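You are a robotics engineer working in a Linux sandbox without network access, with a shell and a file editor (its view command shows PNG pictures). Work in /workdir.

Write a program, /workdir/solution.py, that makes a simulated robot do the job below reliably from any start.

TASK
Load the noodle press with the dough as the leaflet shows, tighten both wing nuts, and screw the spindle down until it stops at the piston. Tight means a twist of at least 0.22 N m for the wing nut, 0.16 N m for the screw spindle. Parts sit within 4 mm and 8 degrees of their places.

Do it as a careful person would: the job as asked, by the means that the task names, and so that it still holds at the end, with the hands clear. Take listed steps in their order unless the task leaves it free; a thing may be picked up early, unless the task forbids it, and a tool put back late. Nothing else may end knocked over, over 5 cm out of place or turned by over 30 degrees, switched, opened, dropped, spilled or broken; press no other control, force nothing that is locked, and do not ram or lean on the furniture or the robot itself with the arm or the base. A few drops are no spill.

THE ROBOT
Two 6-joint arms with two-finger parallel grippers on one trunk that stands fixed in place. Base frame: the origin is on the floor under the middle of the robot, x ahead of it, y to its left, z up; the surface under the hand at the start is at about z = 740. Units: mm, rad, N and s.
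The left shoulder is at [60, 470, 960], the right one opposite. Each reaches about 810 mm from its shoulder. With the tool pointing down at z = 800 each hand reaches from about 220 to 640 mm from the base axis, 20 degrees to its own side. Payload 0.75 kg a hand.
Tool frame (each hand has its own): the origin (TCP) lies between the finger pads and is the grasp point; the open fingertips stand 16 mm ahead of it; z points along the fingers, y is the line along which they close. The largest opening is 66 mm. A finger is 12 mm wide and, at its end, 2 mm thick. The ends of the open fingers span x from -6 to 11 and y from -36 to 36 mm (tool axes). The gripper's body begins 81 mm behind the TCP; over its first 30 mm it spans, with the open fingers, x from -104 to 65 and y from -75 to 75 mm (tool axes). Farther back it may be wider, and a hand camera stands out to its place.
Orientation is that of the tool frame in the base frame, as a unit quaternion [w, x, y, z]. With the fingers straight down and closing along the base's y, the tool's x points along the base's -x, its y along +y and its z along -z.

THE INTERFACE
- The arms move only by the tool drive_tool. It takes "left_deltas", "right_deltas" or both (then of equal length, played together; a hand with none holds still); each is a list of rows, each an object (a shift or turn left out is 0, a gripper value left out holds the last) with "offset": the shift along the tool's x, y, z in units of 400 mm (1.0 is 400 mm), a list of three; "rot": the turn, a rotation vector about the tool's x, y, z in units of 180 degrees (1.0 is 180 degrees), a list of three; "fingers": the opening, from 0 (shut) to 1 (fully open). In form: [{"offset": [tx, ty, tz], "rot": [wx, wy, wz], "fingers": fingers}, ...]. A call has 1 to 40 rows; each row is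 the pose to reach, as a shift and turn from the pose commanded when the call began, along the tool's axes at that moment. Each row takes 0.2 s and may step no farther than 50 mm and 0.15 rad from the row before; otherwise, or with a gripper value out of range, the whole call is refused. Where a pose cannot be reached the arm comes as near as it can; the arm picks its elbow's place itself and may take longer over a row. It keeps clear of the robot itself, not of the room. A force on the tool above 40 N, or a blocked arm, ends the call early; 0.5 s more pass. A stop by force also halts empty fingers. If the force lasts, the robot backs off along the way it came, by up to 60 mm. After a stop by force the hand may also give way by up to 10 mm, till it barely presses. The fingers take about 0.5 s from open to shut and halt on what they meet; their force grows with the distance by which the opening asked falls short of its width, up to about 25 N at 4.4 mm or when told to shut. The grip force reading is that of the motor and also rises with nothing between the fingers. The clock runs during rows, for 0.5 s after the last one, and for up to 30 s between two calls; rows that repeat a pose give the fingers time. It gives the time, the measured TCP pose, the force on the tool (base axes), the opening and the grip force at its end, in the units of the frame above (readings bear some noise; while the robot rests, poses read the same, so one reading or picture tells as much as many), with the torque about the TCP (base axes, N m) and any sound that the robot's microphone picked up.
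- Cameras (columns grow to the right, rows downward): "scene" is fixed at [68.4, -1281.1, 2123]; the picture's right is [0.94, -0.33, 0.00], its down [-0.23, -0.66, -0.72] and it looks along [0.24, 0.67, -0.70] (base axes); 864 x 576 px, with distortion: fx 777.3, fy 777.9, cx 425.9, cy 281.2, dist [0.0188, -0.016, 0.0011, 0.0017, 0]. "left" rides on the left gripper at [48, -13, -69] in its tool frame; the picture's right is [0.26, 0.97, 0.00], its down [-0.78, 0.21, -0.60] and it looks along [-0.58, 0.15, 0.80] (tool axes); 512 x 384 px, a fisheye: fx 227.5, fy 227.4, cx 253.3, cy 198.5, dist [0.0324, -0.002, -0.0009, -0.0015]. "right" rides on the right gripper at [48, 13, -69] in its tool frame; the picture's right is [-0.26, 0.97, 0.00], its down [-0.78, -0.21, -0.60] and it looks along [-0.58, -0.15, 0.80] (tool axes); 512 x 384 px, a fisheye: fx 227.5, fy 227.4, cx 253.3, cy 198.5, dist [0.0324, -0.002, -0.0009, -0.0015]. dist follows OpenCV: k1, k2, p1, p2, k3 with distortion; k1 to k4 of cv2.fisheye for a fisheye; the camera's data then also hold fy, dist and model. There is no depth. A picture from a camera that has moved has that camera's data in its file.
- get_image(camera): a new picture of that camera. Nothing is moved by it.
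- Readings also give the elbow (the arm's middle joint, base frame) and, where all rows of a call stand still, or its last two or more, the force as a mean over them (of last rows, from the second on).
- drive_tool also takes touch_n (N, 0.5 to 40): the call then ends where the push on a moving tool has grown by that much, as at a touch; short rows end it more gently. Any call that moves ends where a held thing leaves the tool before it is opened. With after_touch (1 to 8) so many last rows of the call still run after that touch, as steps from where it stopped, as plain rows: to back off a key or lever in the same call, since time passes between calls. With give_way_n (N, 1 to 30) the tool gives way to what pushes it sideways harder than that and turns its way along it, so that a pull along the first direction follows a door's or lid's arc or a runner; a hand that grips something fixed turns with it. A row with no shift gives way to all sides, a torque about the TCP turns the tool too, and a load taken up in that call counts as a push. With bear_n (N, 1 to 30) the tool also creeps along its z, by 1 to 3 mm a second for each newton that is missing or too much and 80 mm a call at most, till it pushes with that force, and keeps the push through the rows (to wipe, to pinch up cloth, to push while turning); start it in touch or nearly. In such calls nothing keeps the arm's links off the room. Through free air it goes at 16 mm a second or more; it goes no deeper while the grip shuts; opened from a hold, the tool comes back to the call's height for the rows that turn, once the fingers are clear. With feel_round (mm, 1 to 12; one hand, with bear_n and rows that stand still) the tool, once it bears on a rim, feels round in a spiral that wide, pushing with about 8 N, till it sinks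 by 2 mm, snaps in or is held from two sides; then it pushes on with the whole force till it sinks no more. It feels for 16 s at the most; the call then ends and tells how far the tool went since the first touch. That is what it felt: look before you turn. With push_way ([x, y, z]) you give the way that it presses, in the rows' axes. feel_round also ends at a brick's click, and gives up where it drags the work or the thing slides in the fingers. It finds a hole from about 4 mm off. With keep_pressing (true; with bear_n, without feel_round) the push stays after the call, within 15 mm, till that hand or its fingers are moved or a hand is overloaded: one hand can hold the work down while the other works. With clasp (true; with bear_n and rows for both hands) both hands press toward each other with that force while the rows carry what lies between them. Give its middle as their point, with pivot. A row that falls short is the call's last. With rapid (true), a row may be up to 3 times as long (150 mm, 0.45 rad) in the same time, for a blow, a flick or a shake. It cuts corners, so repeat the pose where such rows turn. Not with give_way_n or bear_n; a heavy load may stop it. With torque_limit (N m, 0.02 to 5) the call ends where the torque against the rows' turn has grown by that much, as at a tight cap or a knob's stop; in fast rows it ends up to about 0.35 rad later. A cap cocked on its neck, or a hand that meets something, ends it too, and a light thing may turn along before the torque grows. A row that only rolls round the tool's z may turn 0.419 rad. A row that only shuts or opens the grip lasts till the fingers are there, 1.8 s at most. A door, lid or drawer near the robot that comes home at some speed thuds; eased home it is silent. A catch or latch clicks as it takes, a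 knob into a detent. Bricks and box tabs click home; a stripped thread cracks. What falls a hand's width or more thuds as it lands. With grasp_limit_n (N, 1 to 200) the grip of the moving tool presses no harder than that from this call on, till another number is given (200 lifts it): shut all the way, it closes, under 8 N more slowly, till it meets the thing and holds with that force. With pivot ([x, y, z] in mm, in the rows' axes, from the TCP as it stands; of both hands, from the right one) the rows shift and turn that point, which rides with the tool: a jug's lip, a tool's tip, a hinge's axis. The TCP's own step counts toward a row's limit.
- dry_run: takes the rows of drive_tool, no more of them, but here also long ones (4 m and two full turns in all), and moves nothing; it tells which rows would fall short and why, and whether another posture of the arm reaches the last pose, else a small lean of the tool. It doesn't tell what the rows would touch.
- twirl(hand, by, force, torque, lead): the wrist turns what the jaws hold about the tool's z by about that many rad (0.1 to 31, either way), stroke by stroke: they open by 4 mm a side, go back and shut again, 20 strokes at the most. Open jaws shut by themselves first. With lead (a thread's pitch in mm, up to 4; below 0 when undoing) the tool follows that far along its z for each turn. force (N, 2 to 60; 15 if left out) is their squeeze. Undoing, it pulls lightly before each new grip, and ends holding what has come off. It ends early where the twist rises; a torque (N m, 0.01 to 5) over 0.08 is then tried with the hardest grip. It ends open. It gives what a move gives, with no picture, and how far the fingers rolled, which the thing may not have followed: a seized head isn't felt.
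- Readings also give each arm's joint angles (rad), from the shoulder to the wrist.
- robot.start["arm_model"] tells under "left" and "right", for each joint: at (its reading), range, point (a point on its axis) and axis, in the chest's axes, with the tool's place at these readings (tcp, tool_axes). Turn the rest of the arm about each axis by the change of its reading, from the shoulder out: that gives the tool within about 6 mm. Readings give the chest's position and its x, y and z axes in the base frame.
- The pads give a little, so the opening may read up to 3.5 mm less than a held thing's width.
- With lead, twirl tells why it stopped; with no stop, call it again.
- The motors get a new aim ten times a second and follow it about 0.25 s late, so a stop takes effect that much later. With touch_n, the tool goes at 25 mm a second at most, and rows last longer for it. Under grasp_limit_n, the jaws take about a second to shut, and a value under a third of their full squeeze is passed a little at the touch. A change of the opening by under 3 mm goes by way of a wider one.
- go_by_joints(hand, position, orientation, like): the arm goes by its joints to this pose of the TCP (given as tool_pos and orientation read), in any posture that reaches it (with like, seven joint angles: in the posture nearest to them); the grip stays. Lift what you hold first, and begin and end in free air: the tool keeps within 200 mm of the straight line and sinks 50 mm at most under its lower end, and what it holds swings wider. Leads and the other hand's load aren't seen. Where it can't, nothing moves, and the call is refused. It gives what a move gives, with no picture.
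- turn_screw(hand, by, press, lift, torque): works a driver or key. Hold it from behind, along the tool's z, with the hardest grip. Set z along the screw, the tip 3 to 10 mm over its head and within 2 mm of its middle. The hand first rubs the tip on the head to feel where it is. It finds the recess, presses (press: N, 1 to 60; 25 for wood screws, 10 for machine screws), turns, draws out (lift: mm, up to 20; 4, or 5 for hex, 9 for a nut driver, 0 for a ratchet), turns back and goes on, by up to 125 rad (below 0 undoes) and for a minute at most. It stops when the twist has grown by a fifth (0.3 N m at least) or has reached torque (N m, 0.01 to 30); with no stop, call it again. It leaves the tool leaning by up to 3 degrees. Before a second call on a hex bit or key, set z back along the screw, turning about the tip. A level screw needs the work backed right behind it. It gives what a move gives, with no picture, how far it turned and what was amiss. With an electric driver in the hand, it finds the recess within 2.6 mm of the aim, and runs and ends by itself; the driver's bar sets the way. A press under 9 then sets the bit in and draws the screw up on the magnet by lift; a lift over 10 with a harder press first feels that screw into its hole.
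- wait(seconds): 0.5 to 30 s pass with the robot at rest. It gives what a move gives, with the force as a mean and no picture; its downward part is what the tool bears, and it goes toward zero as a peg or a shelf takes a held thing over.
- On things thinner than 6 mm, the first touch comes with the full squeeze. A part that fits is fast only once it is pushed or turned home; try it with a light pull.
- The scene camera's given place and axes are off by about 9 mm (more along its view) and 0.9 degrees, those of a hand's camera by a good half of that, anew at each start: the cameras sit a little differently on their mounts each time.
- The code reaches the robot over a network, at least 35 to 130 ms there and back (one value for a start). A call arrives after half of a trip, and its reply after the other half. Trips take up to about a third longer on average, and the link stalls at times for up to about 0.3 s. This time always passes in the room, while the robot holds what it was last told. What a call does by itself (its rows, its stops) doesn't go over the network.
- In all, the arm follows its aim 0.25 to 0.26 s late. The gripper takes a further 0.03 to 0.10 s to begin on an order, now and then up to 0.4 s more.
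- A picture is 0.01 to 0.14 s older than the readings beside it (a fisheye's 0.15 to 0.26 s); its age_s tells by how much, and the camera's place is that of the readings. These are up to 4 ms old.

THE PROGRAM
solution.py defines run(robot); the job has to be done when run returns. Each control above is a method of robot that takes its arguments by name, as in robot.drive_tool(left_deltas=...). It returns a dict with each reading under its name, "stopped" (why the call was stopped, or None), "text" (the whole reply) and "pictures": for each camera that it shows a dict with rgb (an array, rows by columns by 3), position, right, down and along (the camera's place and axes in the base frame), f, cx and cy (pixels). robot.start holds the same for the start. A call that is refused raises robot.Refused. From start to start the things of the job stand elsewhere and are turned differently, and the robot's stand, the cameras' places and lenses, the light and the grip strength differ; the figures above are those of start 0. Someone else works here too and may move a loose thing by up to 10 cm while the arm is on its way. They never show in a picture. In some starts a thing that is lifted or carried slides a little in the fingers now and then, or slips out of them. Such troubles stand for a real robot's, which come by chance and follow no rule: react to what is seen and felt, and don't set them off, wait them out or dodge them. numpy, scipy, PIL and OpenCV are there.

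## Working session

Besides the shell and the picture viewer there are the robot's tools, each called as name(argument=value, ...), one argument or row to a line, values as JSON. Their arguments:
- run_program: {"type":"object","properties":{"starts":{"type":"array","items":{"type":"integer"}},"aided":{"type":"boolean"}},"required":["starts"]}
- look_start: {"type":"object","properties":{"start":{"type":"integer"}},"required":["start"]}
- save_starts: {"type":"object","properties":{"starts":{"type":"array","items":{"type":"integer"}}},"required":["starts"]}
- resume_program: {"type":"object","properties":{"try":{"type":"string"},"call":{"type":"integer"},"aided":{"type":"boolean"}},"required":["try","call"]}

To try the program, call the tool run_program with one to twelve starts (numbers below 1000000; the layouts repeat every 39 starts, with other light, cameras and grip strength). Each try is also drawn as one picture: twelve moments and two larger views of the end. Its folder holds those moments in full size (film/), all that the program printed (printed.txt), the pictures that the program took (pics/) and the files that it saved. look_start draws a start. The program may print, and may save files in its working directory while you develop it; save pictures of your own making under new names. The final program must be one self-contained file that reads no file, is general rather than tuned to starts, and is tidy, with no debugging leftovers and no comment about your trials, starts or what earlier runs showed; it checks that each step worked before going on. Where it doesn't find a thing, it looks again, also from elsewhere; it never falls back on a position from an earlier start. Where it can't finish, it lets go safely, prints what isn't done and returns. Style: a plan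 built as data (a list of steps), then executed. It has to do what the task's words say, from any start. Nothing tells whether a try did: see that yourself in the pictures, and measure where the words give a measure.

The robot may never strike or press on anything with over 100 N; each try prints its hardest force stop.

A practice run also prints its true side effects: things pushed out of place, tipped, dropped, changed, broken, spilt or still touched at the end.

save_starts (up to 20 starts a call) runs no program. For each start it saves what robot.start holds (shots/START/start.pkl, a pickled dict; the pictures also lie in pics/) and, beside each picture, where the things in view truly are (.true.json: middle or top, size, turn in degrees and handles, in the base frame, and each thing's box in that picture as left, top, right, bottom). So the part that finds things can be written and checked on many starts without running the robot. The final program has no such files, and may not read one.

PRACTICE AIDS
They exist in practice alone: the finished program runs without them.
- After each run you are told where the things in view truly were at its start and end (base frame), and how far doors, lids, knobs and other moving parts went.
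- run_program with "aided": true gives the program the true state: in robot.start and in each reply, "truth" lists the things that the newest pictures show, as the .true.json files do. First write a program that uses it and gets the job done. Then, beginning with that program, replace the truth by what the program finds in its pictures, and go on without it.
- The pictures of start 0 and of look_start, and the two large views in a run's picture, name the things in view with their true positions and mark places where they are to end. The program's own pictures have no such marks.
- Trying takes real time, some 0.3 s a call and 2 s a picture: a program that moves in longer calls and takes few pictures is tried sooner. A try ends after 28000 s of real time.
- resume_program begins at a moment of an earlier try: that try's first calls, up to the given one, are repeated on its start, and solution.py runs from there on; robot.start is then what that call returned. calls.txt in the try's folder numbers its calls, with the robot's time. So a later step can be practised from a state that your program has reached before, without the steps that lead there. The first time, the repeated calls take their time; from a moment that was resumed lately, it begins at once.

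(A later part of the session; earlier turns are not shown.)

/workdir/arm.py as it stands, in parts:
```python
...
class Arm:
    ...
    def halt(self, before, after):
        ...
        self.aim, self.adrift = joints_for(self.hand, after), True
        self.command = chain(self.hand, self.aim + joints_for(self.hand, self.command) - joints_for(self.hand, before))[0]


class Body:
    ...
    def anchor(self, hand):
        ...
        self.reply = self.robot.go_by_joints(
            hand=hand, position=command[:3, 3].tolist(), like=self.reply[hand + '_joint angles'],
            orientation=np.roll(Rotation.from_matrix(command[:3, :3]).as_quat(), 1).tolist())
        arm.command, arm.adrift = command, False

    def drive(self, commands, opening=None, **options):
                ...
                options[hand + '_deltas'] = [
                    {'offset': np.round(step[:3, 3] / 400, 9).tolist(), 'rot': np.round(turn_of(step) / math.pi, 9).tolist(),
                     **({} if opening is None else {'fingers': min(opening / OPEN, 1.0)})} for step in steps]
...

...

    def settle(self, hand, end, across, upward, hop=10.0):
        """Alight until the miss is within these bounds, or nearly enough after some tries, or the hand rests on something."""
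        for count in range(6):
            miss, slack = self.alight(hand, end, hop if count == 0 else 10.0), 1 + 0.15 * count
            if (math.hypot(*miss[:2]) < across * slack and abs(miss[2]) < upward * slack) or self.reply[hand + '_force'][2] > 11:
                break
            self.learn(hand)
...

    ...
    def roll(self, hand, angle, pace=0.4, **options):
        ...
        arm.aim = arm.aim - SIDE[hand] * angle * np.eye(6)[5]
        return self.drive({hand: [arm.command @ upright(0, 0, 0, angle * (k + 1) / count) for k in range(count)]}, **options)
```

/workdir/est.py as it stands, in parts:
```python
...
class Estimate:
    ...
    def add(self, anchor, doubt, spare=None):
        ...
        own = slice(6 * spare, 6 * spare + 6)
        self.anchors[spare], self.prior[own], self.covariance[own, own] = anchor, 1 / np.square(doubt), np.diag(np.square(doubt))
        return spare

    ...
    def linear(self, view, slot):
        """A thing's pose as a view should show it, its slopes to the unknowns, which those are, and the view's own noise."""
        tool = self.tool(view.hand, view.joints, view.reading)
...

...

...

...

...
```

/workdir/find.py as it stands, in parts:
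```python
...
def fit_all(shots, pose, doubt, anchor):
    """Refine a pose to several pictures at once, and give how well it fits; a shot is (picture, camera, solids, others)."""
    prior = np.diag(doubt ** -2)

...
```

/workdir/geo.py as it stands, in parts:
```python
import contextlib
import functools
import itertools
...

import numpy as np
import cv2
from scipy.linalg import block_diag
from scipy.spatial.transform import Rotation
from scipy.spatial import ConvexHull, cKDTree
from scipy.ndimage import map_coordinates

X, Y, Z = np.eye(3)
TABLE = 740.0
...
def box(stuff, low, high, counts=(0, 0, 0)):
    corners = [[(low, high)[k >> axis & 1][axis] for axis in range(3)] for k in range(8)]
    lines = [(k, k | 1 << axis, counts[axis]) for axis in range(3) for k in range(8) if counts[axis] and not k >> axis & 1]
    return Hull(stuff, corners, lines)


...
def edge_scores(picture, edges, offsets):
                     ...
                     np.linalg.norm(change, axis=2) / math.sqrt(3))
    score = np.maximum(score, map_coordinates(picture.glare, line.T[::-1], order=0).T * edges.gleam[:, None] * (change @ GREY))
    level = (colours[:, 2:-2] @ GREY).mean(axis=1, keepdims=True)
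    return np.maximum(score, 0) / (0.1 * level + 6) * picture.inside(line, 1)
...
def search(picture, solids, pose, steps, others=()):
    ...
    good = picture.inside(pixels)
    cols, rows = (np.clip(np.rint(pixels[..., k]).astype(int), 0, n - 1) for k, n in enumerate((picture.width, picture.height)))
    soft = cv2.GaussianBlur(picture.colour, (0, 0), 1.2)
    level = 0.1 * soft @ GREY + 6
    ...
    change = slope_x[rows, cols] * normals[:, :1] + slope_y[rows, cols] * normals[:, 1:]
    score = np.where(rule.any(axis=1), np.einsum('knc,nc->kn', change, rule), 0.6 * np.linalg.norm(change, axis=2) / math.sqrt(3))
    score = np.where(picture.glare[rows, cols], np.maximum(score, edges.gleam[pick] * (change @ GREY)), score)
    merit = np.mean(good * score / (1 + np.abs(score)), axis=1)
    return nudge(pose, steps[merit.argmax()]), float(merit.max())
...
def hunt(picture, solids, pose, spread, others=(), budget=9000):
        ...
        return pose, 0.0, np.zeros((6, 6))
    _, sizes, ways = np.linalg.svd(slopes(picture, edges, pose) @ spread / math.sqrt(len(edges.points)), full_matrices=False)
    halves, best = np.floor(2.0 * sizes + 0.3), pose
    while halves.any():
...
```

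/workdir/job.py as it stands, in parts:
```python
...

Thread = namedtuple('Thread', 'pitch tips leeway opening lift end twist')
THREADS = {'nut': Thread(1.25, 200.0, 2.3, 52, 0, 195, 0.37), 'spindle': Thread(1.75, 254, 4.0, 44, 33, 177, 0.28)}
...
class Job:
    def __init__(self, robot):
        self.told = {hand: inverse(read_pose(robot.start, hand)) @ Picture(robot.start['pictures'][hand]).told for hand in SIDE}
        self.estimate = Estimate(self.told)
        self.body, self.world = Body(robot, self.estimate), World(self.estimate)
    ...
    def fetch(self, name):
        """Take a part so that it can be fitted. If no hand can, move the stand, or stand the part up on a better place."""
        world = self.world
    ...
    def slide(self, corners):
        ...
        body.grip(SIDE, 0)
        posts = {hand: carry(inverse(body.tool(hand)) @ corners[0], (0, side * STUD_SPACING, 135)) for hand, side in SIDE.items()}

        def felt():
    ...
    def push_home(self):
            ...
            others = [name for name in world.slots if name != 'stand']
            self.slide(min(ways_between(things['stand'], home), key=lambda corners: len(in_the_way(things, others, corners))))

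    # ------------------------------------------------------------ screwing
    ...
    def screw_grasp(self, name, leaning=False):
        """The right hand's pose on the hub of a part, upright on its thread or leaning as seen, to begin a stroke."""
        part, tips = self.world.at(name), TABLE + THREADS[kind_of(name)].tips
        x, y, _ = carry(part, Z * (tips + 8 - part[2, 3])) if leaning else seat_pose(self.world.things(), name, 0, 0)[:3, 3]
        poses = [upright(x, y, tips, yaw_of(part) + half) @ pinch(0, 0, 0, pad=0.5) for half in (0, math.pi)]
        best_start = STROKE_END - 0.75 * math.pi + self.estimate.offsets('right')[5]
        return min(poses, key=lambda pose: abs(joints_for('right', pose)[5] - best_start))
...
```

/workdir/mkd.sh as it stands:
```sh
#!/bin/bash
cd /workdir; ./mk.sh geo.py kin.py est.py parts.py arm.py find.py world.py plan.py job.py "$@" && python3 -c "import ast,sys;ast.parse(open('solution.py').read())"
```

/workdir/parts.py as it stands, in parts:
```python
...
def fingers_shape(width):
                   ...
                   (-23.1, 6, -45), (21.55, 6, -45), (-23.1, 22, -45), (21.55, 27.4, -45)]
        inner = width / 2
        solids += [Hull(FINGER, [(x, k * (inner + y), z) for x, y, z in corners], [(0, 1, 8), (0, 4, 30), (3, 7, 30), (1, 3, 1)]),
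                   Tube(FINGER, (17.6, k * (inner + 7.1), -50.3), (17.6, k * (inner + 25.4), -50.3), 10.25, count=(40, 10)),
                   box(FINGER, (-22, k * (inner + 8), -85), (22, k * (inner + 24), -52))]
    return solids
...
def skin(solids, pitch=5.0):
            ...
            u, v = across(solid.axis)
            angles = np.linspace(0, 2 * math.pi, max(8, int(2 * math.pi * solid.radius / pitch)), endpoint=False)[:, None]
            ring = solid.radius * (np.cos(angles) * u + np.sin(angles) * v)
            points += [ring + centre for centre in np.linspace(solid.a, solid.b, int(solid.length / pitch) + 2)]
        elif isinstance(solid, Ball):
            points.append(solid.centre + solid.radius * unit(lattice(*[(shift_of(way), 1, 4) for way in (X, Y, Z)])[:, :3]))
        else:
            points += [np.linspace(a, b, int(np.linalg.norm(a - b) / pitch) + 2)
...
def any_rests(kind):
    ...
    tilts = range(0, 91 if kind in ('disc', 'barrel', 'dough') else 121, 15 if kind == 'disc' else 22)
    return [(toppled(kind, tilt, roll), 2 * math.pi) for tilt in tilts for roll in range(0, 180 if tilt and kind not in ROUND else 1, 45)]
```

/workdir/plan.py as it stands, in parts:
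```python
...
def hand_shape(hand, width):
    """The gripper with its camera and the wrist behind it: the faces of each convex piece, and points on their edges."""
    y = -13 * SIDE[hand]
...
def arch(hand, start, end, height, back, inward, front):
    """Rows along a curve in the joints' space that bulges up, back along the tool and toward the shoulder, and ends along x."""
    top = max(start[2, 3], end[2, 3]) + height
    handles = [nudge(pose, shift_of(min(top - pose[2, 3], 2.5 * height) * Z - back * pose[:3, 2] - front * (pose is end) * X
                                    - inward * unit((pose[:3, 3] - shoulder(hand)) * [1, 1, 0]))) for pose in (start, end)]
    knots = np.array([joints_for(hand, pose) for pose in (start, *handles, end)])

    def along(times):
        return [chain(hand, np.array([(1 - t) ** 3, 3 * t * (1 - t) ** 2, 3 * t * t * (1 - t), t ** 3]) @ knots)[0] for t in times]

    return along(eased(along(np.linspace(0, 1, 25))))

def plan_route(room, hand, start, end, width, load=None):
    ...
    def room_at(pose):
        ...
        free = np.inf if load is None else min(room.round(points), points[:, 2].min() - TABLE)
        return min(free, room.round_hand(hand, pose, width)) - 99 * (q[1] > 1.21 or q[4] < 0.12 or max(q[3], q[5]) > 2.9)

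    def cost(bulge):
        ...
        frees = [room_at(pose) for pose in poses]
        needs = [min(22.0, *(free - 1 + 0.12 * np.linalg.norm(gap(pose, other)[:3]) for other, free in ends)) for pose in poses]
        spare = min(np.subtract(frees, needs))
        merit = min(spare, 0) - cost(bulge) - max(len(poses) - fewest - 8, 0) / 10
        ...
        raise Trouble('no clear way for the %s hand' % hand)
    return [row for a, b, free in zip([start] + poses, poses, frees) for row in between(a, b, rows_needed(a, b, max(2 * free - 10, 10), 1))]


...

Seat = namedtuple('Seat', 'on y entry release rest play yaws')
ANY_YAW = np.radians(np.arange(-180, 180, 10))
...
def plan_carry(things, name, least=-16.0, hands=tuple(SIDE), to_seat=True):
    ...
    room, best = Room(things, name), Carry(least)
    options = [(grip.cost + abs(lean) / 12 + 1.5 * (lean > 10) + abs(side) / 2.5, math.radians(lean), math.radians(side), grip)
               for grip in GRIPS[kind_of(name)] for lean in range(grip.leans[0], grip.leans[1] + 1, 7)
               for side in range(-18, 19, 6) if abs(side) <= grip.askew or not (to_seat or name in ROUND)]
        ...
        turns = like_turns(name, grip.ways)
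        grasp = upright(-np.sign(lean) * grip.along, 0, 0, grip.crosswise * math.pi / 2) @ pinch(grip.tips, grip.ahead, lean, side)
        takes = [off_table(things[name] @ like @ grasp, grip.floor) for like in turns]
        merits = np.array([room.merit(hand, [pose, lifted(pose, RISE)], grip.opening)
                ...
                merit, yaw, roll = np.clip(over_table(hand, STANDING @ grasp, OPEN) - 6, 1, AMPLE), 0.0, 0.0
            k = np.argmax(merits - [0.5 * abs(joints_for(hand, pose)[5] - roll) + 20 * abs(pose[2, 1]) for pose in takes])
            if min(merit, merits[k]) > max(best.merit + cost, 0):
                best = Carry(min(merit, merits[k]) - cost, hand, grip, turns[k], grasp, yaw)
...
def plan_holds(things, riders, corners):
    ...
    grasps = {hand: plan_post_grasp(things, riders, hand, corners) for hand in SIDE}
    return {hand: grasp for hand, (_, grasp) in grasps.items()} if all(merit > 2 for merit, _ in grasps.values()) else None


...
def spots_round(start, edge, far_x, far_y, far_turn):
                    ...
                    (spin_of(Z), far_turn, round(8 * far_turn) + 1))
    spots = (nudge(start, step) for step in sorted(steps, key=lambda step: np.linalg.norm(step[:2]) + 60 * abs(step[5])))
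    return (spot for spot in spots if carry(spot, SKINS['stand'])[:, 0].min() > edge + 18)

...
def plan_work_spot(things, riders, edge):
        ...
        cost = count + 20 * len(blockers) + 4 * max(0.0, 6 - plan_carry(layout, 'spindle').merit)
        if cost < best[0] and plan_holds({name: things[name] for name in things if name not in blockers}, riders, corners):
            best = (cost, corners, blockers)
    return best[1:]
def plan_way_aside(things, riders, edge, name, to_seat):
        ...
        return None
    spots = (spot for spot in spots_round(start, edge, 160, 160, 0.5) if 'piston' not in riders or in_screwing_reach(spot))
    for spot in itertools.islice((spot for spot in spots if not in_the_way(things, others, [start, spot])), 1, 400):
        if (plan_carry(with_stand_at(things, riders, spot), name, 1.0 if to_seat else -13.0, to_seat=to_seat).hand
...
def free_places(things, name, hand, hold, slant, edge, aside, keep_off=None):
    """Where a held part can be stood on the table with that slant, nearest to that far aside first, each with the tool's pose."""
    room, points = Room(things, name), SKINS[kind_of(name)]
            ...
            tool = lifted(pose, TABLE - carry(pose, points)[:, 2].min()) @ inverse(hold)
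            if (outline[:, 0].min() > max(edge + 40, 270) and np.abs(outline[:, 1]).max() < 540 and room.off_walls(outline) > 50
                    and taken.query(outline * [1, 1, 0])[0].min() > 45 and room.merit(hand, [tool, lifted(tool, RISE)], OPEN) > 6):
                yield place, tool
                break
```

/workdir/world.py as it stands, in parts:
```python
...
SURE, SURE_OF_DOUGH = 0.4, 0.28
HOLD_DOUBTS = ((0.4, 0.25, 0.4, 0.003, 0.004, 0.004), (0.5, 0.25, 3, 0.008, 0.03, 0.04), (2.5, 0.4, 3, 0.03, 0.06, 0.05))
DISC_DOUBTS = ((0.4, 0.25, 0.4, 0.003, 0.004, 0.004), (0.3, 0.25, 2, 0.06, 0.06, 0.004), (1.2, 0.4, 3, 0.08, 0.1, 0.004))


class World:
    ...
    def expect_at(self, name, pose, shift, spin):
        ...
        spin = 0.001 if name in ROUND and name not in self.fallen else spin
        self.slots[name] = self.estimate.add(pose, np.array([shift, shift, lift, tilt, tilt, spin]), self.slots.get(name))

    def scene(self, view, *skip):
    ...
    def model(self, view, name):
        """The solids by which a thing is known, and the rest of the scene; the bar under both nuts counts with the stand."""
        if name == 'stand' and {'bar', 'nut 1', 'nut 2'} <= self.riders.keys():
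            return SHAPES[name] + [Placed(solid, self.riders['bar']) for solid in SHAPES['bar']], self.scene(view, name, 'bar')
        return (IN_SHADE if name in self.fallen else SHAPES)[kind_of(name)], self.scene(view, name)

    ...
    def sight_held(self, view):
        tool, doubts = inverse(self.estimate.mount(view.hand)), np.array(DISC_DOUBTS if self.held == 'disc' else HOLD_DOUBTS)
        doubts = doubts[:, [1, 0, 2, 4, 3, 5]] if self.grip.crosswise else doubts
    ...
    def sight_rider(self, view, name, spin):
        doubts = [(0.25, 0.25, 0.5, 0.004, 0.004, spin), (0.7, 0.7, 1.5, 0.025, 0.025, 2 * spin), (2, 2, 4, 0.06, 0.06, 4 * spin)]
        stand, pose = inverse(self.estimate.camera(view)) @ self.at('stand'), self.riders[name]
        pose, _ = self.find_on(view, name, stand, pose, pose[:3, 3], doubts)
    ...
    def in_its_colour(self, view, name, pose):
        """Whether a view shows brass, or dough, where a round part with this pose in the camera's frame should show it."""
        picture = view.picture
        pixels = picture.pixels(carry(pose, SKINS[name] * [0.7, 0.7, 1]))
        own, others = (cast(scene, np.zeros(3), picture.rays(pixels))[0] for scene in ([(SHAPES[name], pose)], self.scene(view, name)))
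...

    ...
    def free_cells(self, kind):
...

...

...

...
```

```bash
cd /workdir && cat > tmp/e.py <<'EOF'
import sys; sys.path.insert(0,'tmp')
from sub import sub
# geo
sub('geo.py','''import contextlib
import functools''','''"""Load a noodle press and screw it shut, with two soft arms and the cameras on their hands.

Things are found by fitting models of their shapes to the edges in the pictures. All sightings go into one estimate,
which also learns how far the arms' readings are off. PLAN, at the end, lists the steps of the job; each step checks
its own result and is tried again if that is amiss. Units are mm, rad, N and N m; poses are 4 x 4 matrices.
"""
import contextlib
import functools''')
sub('geo.py','''import numpy as np
import cv2
from scipy.linalg import block_diag
from scipy.spatial.transform import Rotation
from scipy.spatial import ConvexHull, cKDTree
from scipy.ndimage import map_coordinates
''','''import cv2
import numpy as np
from scipy.linalg import block_diag
from scipy.ndimage import map_coordinates
from scipy.spatial import ConvexHull, cKDTree
from scipy.spatial.transform import Rotation
''')
sub('geo.py','''    lines = [(k, k | 1 << axis, counts[axis]) for axis in range(3) for k in range(8) if counts[axis] and not k >> axis & 1]
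''','''    lines = [(k, k | 1 << axis, counts[axis]) for axis in range(3) for k in range(8)
             if counts[axis] and not k >> axis & 1]
''')
sub('geo.py','''    score = np.maximum(score, map_coordinates(picture.glare, line.T[::-1], order=0).T * edges.gleam[:, None] * (change @ GREY))
''','''    glare = map_coordinates(picture.glare, line.T[::-1], order=0).T
    score = np.maximum(score, glare * edges.gleam[:, None] * (change @ GREY))
''')
sub('geo.py','''    cols, rows = (np.clip(np.rint(pixels[..., k]).astype(int), 0, n - 1) for k, n in enumerate((picture.width, picture.height)))
''','''    cols, rows = (np.clip(np.rint(pixels[..., k]).astype(int), 0, size - 1)
                  for k, size in enumerate((picture.width, picture.height)))
''')
sub('geo.py','''    score = np.where(rule.any(axis=1), np.einsum('knc,nc->kn', change, rule), 0.6 * np.linalg.norm(change, axis=2) / math.sqrt(3))
''','''    score = np.where(rule.any(axis=1), np.einsum('knc,nc->kn', change, rule),
                     0.6 * np.linalg.norm(change, axis=2) / math.sqrt(3))
''')
sub('geo.py','''    _, sizes, ways = np.linalg.svd(slopes(picture, edges, pose) @ spread / math.sqrt(len(edges.points)), full_matrices=False)
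''','''    lever = slopes(picture, edges, pose) @ spread / math.sqrt(len(edges.points))
    _, sizes, ways = np.linalg.svd(lever, full_matrices=False)
''')
# est
sub('est.py','''        self.anchors[spare], self.prior[own], self.covariance[own, own] = anchor, 1 / np.square(doubt), np.diag(np.square(doubt))
''','''        self.anchors[spare] = anchor
        self.prior[own], self.covariance[own, own] = 1 / np.square(doubt), np.diag(np.square(doubt))
''')
sub('est.py','''A thing's pose as a view should show it, its slopes to the unknowns, which those are, and the view's own noise.''','''A thing's pose as a view should show it, its slopes to the unknowns, their places, and the view's noise.''')
# parts
sub('parts.py','''        inner = width / 2
        solids += [Hull(FINGER, [(x, k * (inner + y), z) for x, y, z in corners], [(0, 1, 8), (0, 4, 30), (3, 7, 30), (1, 3, 1)]),
                   Tube(FINGER, (17.6, k * (inner + 7.1), -50.3), (17.6, k * (inner + 25.4), -50.3), 10.25, count=(40, 10)),
''','''        inner, lines = width / 2, [(0, 1, 8), (0, 4, 30), (3, 7, 30), (1, 3, 1)]
        solids += [Hull(FINGER, [(x, k * (inner + y), z) for x, y, z in corners], lines),
                   Tube(FINGER, *((17.6, k * (inner + y), -50.3) for y in (7.1, 25.4)), 10.25, count=(40, 10)),
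''')
sub('parts.py','''            angles = np.linspace(0, 2 * math.pi, max(8, int(2 * math.pi * solid.radius / pitch)), endpoint=False)[:, None]
''','''            count = max(8, int(2 * math.pi * solid.radius / pitch))
            angles = np.linspace(0, 2 * math.pi, count, endpoint=False)[:, None]
''')
sub('parts.py','''            points.append(solid.centre + solid.radius * unit(lattice(*[(shift_of(way), 1, 4) for way in (X, Y, Z)])[:, :3]))
''','''            ways = unit(lattice(*[(shift_of(way), 1, 4) for way in (X, Y, Z)])[:, :3])
            points.append(solid.centre + solid.radius * ways)
''')
sub('parts.py','''2 * math.pi) for tilt in tilts for roll in range(0, 180 if tilt and kind not in ROUND else 1, 45)]''','''2 * math.pi) for tilt in tilts
            for roll in range(0, 180 if tilt and kind not in ROUND else 1, 45)]''')
# arm
sub('arm.py','''        self.command = chain(self.hand, self.aim + joints_for(self.hand, self.command) - joints_for(self.hand, before))[0]
''','''        lead = joints_for(self.hand, self.command) - joints_for(self.hand, before)
        self.command = chain(self.hand, self.aim + lead)[0]
''')
sub('arm.py','''.tolist(), 'rot': np.round(turn_of(step) / math.pi, 9).tolist(),''','''.tolist(),
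                     'rot': np.round(turn_of(step) / math.pi, 9).tolist(),''')
sub('arm.py','''Alight until the miss is within these bounds, or nearly enough after some tries, or the hand rests on something.''','''Alight until the miss is within these bounds, which widen with each try, or the hand rests on something.''')
sub('arm.py','''            if (math.hypot(*miss[:2]) < across * slack and abs(miss[2]) < upward * slack) or self.reply[hand + '_force'][2] > 11:
''','''            near = math.hypot(*miss[:2]) < sideways * slack and abs(miss[2]) < upward * slack
            if near or self.reply[hand + '_force'][2] > 11:
''')
sub('arm.py','def settle(self, hand, end, across, upward','def settle(self, hand, end, sideways, upward')
sub('arm.py','''        return self.drive({hand: [arm.command @ upright(0, 0, 0, angle * (k + 1) / count) for k in range(count)]}, **options)
''','''        poses = [arm.command @ upright(0, 0, 0, angle * (k + 1) / count) for k in range(count)]
        return self.drive({hand: poses}, **options)
''')
# find
sub('find.py','''Refine a pose to several pictures at once, and give how well it fits; a shot is (picture, camera, solids, others).''','''Refine a pose to several shots at once, and give how well it fits; each is (picture, camera, solids, others).''')
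# world
sub('world.py','''HOLD_DOUBTS = ((0.4, 0.25, 0.4, 0.003, 0.004, 0.004), (0.5, 0.25, 3, 0.008, 0.03, 0.04), (2.5, 0.4, 3, 0.03, 0.06, 0.05))
DISC_DOUBTS = ((0.4, 0.25, 0.4, 0.003, 0.004, 0.004), (0.3, 0.25, 2, 0.06, 0.06, 0.004), (1.2, 0.4, 3, 0.08, 0.1, 0.004))
''','''
# How far a held part may have moved in the fingers: hardly at all, a little, or much.
FIRM = (0.4, 0.25, 0.4, 0.003, 0.004, 0.004)
HOLD_DOUBTS = np.array([FIRM, (0.5, 0.25, 3, 0.008, 0.03, 0.04), (2.5, 0.4, 3, 0.03, 0.06, 0.05)])
DISC_DOUBTS = np.array([FIRM, (0.3, 0.25, 2, 0.06, 0.06, 0.004), (1.2, 0.4, 3, 0.08, 0.1, 0.004)])
''')
sub('world.py','''np.array(DISC_DOUBTS if self.held == 'disc' else HOLD_DOUBTS)''','''DISC_DOUBTS if self.held == 'disc' else HOLD_DOUBTS''')
sub('world.py','''        self.slots[name] = self.estimate.add(pose, np.array([shift, shift, lift, tilt, tilt, spin]), self.slots.get(name))
''','''        doubt = np.array([shift, shift, lift, tilt, tilt, spin])
        self.slots[name] = self.estimate.add(pose, doubt, self.slots.get(name))
''')
sub('world.py','''The solids by which a thing is known, and the rest of the scene; the bar under both nuts counts with the stand.''','''The solids by which a thing is known, and the rest of the scene; the fastened bar counts with the stand.''')
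sub('world.py','''            return SHAPES[name] + [Placed(solid, self.riders['bar']) for solid in SHAPES['bar']], self.scene(view, name, 'bar')
''','''            bar = [Placed(solid, self.riders['bar']) for solid in SHAPES['bar']]
            return SHAPES[name] + bar, self.scene(view, name, 'bar')
''')
sub('world.py','''(0.7, 0.7, 1.5, 0.025, 0.025, 2 * spin), (2, 2, 4''','''(0.7, 0.7, 1.5, 0.025, 0.025, 2 * spin),
                  (2, 2, 4''')
sub('world.py','''Whether a view shows brass, or dough, where a round part with this pose in the camera's frame should show it.''','''Whether a view has the colour of a round part, brass or dough, at this pose in the camera's frame.''')
sub('world.py','''        own, others = (cast(scene, np.zeros(3), picture.rays(pixels))[0] for scene in ([(SHAPES[name], pose)], self.scene(view, name)))
''','''        own, others = (cast(scene, np.zeros(3), picture.rays(pixels))[0]
                       for scene in ([(SHAPES[name], pose)], self.scene(view, name)))
''')
sub('world.py','''        free = (GRID[..., 0] > self.edge + 8) & (np.abs(GRID[..., 1]) < 660) & (near < (950 if kind == 'leaflet' else 790))
''','''        far = 950 if kind == 'leaflet' else 790
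        free = (GRID[..., 0] > self.edge + 8) & (np.abs(GRID[..., 1]) < 660) & (near < far)
''')
sub('world.py','''Poses that the views suggest for a thing, each with its score and how unusual a rest it is; the likeliest first.''','''Poses that the views suggest for a thing, the likeliest first, with a score and how unusual a rest it is.''')
sub('world.py','''        def likeliest(rests, cells, lifts, count):
            found = [guess for rest, period in rests for guess in likely_poses(layer, kind, rest, period, cells, count, lifts)]
            return sorted(found, key=lambda guess: (0 if last is None else np.linalg.norm(gap(guess[0], last)[:2]) / 2000) - guess[1])
''','''        def doubtfulness(guess):
            return (0 if last is None else np.linalg.norm(gap(guess[0], last)[:2]) / 2000) - guess[1]

        def likeliest(rests, cells, lifts, count):
            return sorted((guess for rest, period in rests
                           for guess in likely_poses(layer, kind, rest, period, cells, count, lifts)), key=doubtfulness)
''')
sub('world.py','''min(self.shown(view, name) / 50, 1) for view in suppose(pose, unusual)])''','''min(self.shown(view, name) / 50, 1)
                             for view in suppose(pose, unusual)])''')
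# plan
sub('plan.py','''The gripper with its camera and the wrist behind it: the faces of each convex piece, and points on their edges.''','''The gripper with its camera and wrist: the faces of each convex piece, and points on their edges.''')
sub('plan.py','''Rows along a curve in the joints' space that bulges up, back along the tool and toward the shoulder, and ends along x.''','''Rows along a curve in the joints' space; it bulges up, back along the tool, inward, and at its end along x.''')
sub('plan.py','''    top = max(start[2, 3], end[2, 3]) + height
    handles = [nudge(pose, shift_of(min(top - pose[2, 3], 2.5 * height) * Z - back * pose[:3, 2] - front * (pose is end) * X
                                    - inward * unit((pose[:3, 3] - shoulder(hand)) * [1, 1, 0]))) for pose in (start, end)]
    knots = np.array([joints_for(hand, pose) for pose in (start, *handles, end)])

    def along(times):
        return [chain(hand, np.array([(1 - t) ** 3, 3 * t * (1 - t) ** 2, 3 * t * t * (1 - t), t ** 3]) @ knots)[0] for t in times]

''','''    def handle(pose, front):
        rise = min(max(start[2, 3], end[2, 3]) + height - pose[2, 3], 2.5 * height)
        outward = unit((pose[:3, 3] - shoulder(hand)) * [1, 1, 0])
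        return nudge(pose, shift_of(rise * Z - back * pose[:3, 2] - front * X - inward * outward))

    def along(times):
        weights = [((1 - t) ** 3, 3 * t * (1 - t) ** 2, 3 * t * t * (1 - t), t ** 3) for t in times]
        return [chain(hand, joints)[0] for joints in weights @ knots]

    knots = np.array([joints_for(hand, pose) for pose in (start, handle(start, 0), handle(end, front), end)])
''')
sub('plan.py','''        return min(free, room.round_hand(hand, pose, width)) - 99 * (q[1] > 1.21 or q[4] < 0.12 or max(q[3], q[5]) > 2.9)
''','''        strained = q[1] > 1.21 or q[4] < 0.12 or max(q[3], q[5]) > 2.9
        return min(free, room.round_hand(hand, pose, width)) - 99 * strained
''')
sub('plan.py','''for other, free in ends)) for pose in poses]''','''for other, free in ends))
                 for pose in poses]''')
sub('plan.py','''zip([start] + poses, poses, frees) for row in between''','''zip([start] + poses, poses, frees)
            for row in between''')
sub('plan.py','''    options = [(grip.cost + abs(lean) / 12 + 1.5 * (lean > 10) + abs(side) / 2.5, math.radians(lean), math.radians(side), grip)
''','''    options = [(grip.cost + abs(lean) / 12 + 1.5 * (lean > 10) + abs(side) / 2.5, *np.radians([lean, side]), grip)
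''')
sub('plan.py','''        grasp = upright(-np.sign(lean) * grip.along, 0, 0, grip.crosswise * math.pi / 2) @ pinch(grip.tips, grip.ahead, lean, side)
''','''        spot = upright(-np.sign(lean) * grip.along, 0, 0, grip.crosswise * math.pi / 2)
        grasp = spot @ pinch(grip.tips, grip.ahead, lean, side)
''')
sub('plan.py','''+ 20 * abs(pose[2, 1]) for pose in takes])''','''+ 20 * abs(pose[2, 1])
                                    for pose in takes])''')
sub('plan.py','''    return {hand: grasp for hand, (_, grasp) in grasps.items()} if all(merit > 2 for merit, _ in grasps.values()) else None
''','''    if any(merit <= 2 for merit, _ in grasps.values()):
        return None
    return {hand: grasp for hand, (_, grasp) in grasps.items()}
''')
sub('plan.py','''    spots = (nudge(start, step) for step in sorted(steps, key=lambda step: np.linalg.norm(step[:2]) + 60 * abs(step[5])))
''','''    steps = sorted(steps, key=lambda step: np.linalg.norm(step[:2]) + 60 * abs(step[5]))
    spots = (nudge(start, step) for step in steps)
''')
sub('plan.py','''        if cost < best[0] and plan_holds({name: things[name] for name in things if name not in blockers}, riders, corners):
''','''        staying = {name: pose for name, pose in things.items() if name not in blockers}
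        if cost < best[0] and plan_holds(staying, riders, corners):
''')
sub('plan.py','''160, 160, 0.5) if 'piston' not in riders''','''160, 160, 0.5)
             if 'piston' not in riders''')
sub('plan.py','''Where a held part can be stood on the table with that slant, nearest to that far aside first, each with the tool's pose.''','''Where a held part can be put on the table at that slant, and the tool's pose there; first about so far aside.''')
sub('plan.py','''            if (outline[:, 0].min() > max(edge + 40, 270) and np.abs(outline[:, 1]).max() < 540 and room.off_walls(outline) > 50
                    and taken.query(outline * [1, 1, 0])[0].min() > 45 and room.merit(hand, [tool, lifted(tool, RISE)], OPEN) > 6):
''','''            if (outline[:, 0].min() > max(edge + 40, 270) and np.abs(outline[:, 1]).max() < 540
                    and room.off_walls(outline) > 50 and taken.query(outline * [1, 1, 0])[0].min() > 45
                    and room.merit(hand, [tool, lifted(tool, RISE)], OPEN) > 6):
''')
# job
sub('job.py','''Picture(robot.start['pictures'][hand]).told for hand in SIDE}''','''Picture(robot.start['pictures'][hand]).told
                     for hand in SIDE}''')
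sub('job.py','''Take a part so that it can be fitted. If no hand can, move the stand, or stand the part up on a better place.''','''Take a part so that it can be fitted; if no hand can, first move the stand, or the part to a better place.''')
sub('job.py','''(0, side * STUD_SPACING, 135)) for hand, side in SIDE.items()}''','''(0, side * STUD_SPACING, 135))
                 for hand, side in SIDE.items()}''')
sub('job.py','''            self.slide(min(ways_between(things['stand'], home), key=lambda corners: len(in_the_way(things, others, corners))))
''','''            ways = ways_between(things['stand'], home)
            self.slide(min(ways, key=lambda corners: len(in_the_way(things, others, corners))))
''')
sub('job.py','''        part, tips = self.world.at(name), TABLE + THREADS[kind_of(name)].tips
        x, y, _ = carry(part, Z * (tips + 8 - part[2, 3])) if leaning else seat_pose(self.world.things(), name, 0, 0)[:3, 3]
''','''        part, tips = self.world.at(name), TABLE + THREADS[kind_of(name)].tips
        axis = part if leaning else seat_pose(self.world.things(), name, 0, 0)
        x, y, _ = carry(axis, Z * (tips + 8 - axis[2, 3]))
''')
sub('job.py','''Thread = namedtuple(''','''# For each thread: the fingertips' height on its hub and the leeway in that, the opening and the lift between strokes,
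# the part's height when it is home, and the twist that counts as tight.
Thread = namedtuple(''')
sub('plan.py','''Seat = namedtuple(''','''# A seat lies y aside of the middle of the thing it is on. Heights over the table are those of a part's foot:
# where it enters, where it is let go, and where it comes to rest.
Seat = namedtuple(''')
EOF
python3 tmp/e.py && awk 'length>120{print FILENAME":"FNR":"$0}' geo.py kin.py est.py parts.py arm.py find.py world.py plan.py job.py; ./mkd.sh && wc -l solution.py; cat tmp/p.py
```

```text
2229 solution.py
import sys; sys.path.insert(0,'/workdir')
from off import *
from plan import *
def layout(s):
    T=truths(f'x_start{s}'); T={k.replace('nut','nut '):v for k,v in T.items()}
    if 'leaflet' in T: T['leaflet']=T['leaflet']@upright(0,0,0,math.pi/2)
    if 'block' not in T:
        c=(T['disc'][:3,3]+T['spindle'][:3,3])/2; d=T['disc'][:3,3]-c; T['block']=upright(c[0],c[1],740,math.atan2(d[1],d[0]))
    return T
def desc(p):
    if p.hand is None: return 'NONE'
    z=p.grasp[:3,2]; return f"{p.hand[0]}{p.merit:.0f}/{math.degrees(math.atan2(z[0],-z[2])):.0f}"+(f"s{math.degrees(z[1]):.0f}" if abs(z[1])>.01 else '')+'H'*(p.grip.along>0)
def load(T,n):
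    p=plan_carry(T,n); o=desc(p)
    if p.hand:
        take=off_table(T[n]@p.turn@p.grasp,p.grip.floor); park=pointing((330,SIDE[p.hand]*380,1050),0); g=p.grip
        put=seat_pose(T,n,SEATS[n].entry+25,p.yaw)@p.grasp
        try:
            r1=plan_route(Room(T),p.hand,park,lifted(take,RISE),g.opening)
            r2=plan_route(Room(T,n),p.hand,lifted(take,RISE),put,g.width,carry(inverse(p.grasp),SKINS[kind_of(n)]))
            o+=f'({len(r2)},{max(q[2,3] for q in r2)-put[2,3]:.0f})'
        except Trouble as e: o+='(NOROUTE)'
    T[n]=seat_pose(T,n,SEATS[n].rest,p.yaw or 0); return o
if __name__=='__main__':
  for s in map(int,sys.argv[1:]):
    T=layout(s); t=time.time(); o=[str(s)]; R_=['disc','barrel','dough','piston']; home=T['stand']
    if plan_carry(T,'disc').merit<0:
        c=plan_way_aside(T,(),home[0,3]-234,'disc',True); o.append('S'+str(c and (gap(c[1],c[0])*[1,1,1,57,57,57]).round()[[0,1,5]]))
        if c: T['stand']=c[1]
    for n in R_: o.append(load(T,n))
    t1=time.time(); rest=['bar','nut 1','nut 2','spindle']; edge=home[0,3]-234; c,bl=plan_work_spot(T,R_,edge); t2=time.time()
    if c:
        for n in bl:
            p=plan_carry(T,n,hands=['right'],to_seat=False); pl=next(free_places(T,n,'right',inverse(pinch(3,10,0)),0,edge,400,swept(c)))[0]; o.append(f"[{n} {desc(p)} {None if pl is None else pl[:2,3].round()}]"); T[n]=pl
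        o.append(f"| {len(c)} {c[-1][0,3]-home[0,3]:.0f},{c[-1][1,3]-home[1,3]:.0f},{yaw_of(c[-1])*57.3:.0f} |"); T=with_stand_at(T,R_,c[-1])
        for n in rest: o.append(load(T,n))
        T['nut 1'][2,3]-=7;T['nut 2'][2,3]-=7;T['spindle'][2,3]-=11
        o.append('' if plan_holds(T,R_+rest,[c[-1],home]) else 'NOHOME')
    else: o.append('NO SPOT')
    print(' '.join(o),f't {t1-t:.0f} {t2-t1:.0f} {time.time()-t2:.0f}',flush=True)
```

```bash
cd /workdir && (python3 tmp/p.py 3 12 25 | sed 's/ t .*//' > tmp/new.txt & (mkdir -p /tmp/old && cp bak2/*.py /tmp/old/ && sed "s#sys.path.insert(0,'/workdir')#sys.path.insert(0,'/workdir'); sys.path.insert(0,'/tmp/old')#" tmp/p.py > /tmp/old/p.py && python3 /tmp/old/p.py 3 12 25 | sed 's/ t .*//' > tmp/old.txt); wait); cat tmp/new.txt; diff tmp/old.txt tmp/new.txt && echo same; grep -n -i "debug\|trial\|practice\|pickle\|open(" solution.py | grep -v "self.open(\|def open(" ; cp solution.py bak2/solution_clean_a.py
```

```text
3 l4/-49(40,3) l10/-14(12,32) l9/-14(13,11) l9/-28(44,5) [bar r6/0 [ 400. -400.]] | 2 -140,-160,0 | r12/0(16,0) r11/-7(17,8) r12/0(12,0) l8/-42(45,0) 
12 l4/-49(44,37) l10/-14(13,12) l9/-14(10,20) l9/-21(12,17) [bar r-3/-7s12 [ 370. -400.]] | 2 -140,-160,0 | r12/0(16,0) r11/-7(11,0) r11/-7(23,7) l8/-35(17,-0) 
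25 l3/-49(40,3) l2/49(17,92) l7/-42(18,8) r9/-35(12,0) | 2 -100,-100,0 | r12/0(12,2) r11/0(23,16) r12/0(12,1) l7/-56(48,1) 
same
```

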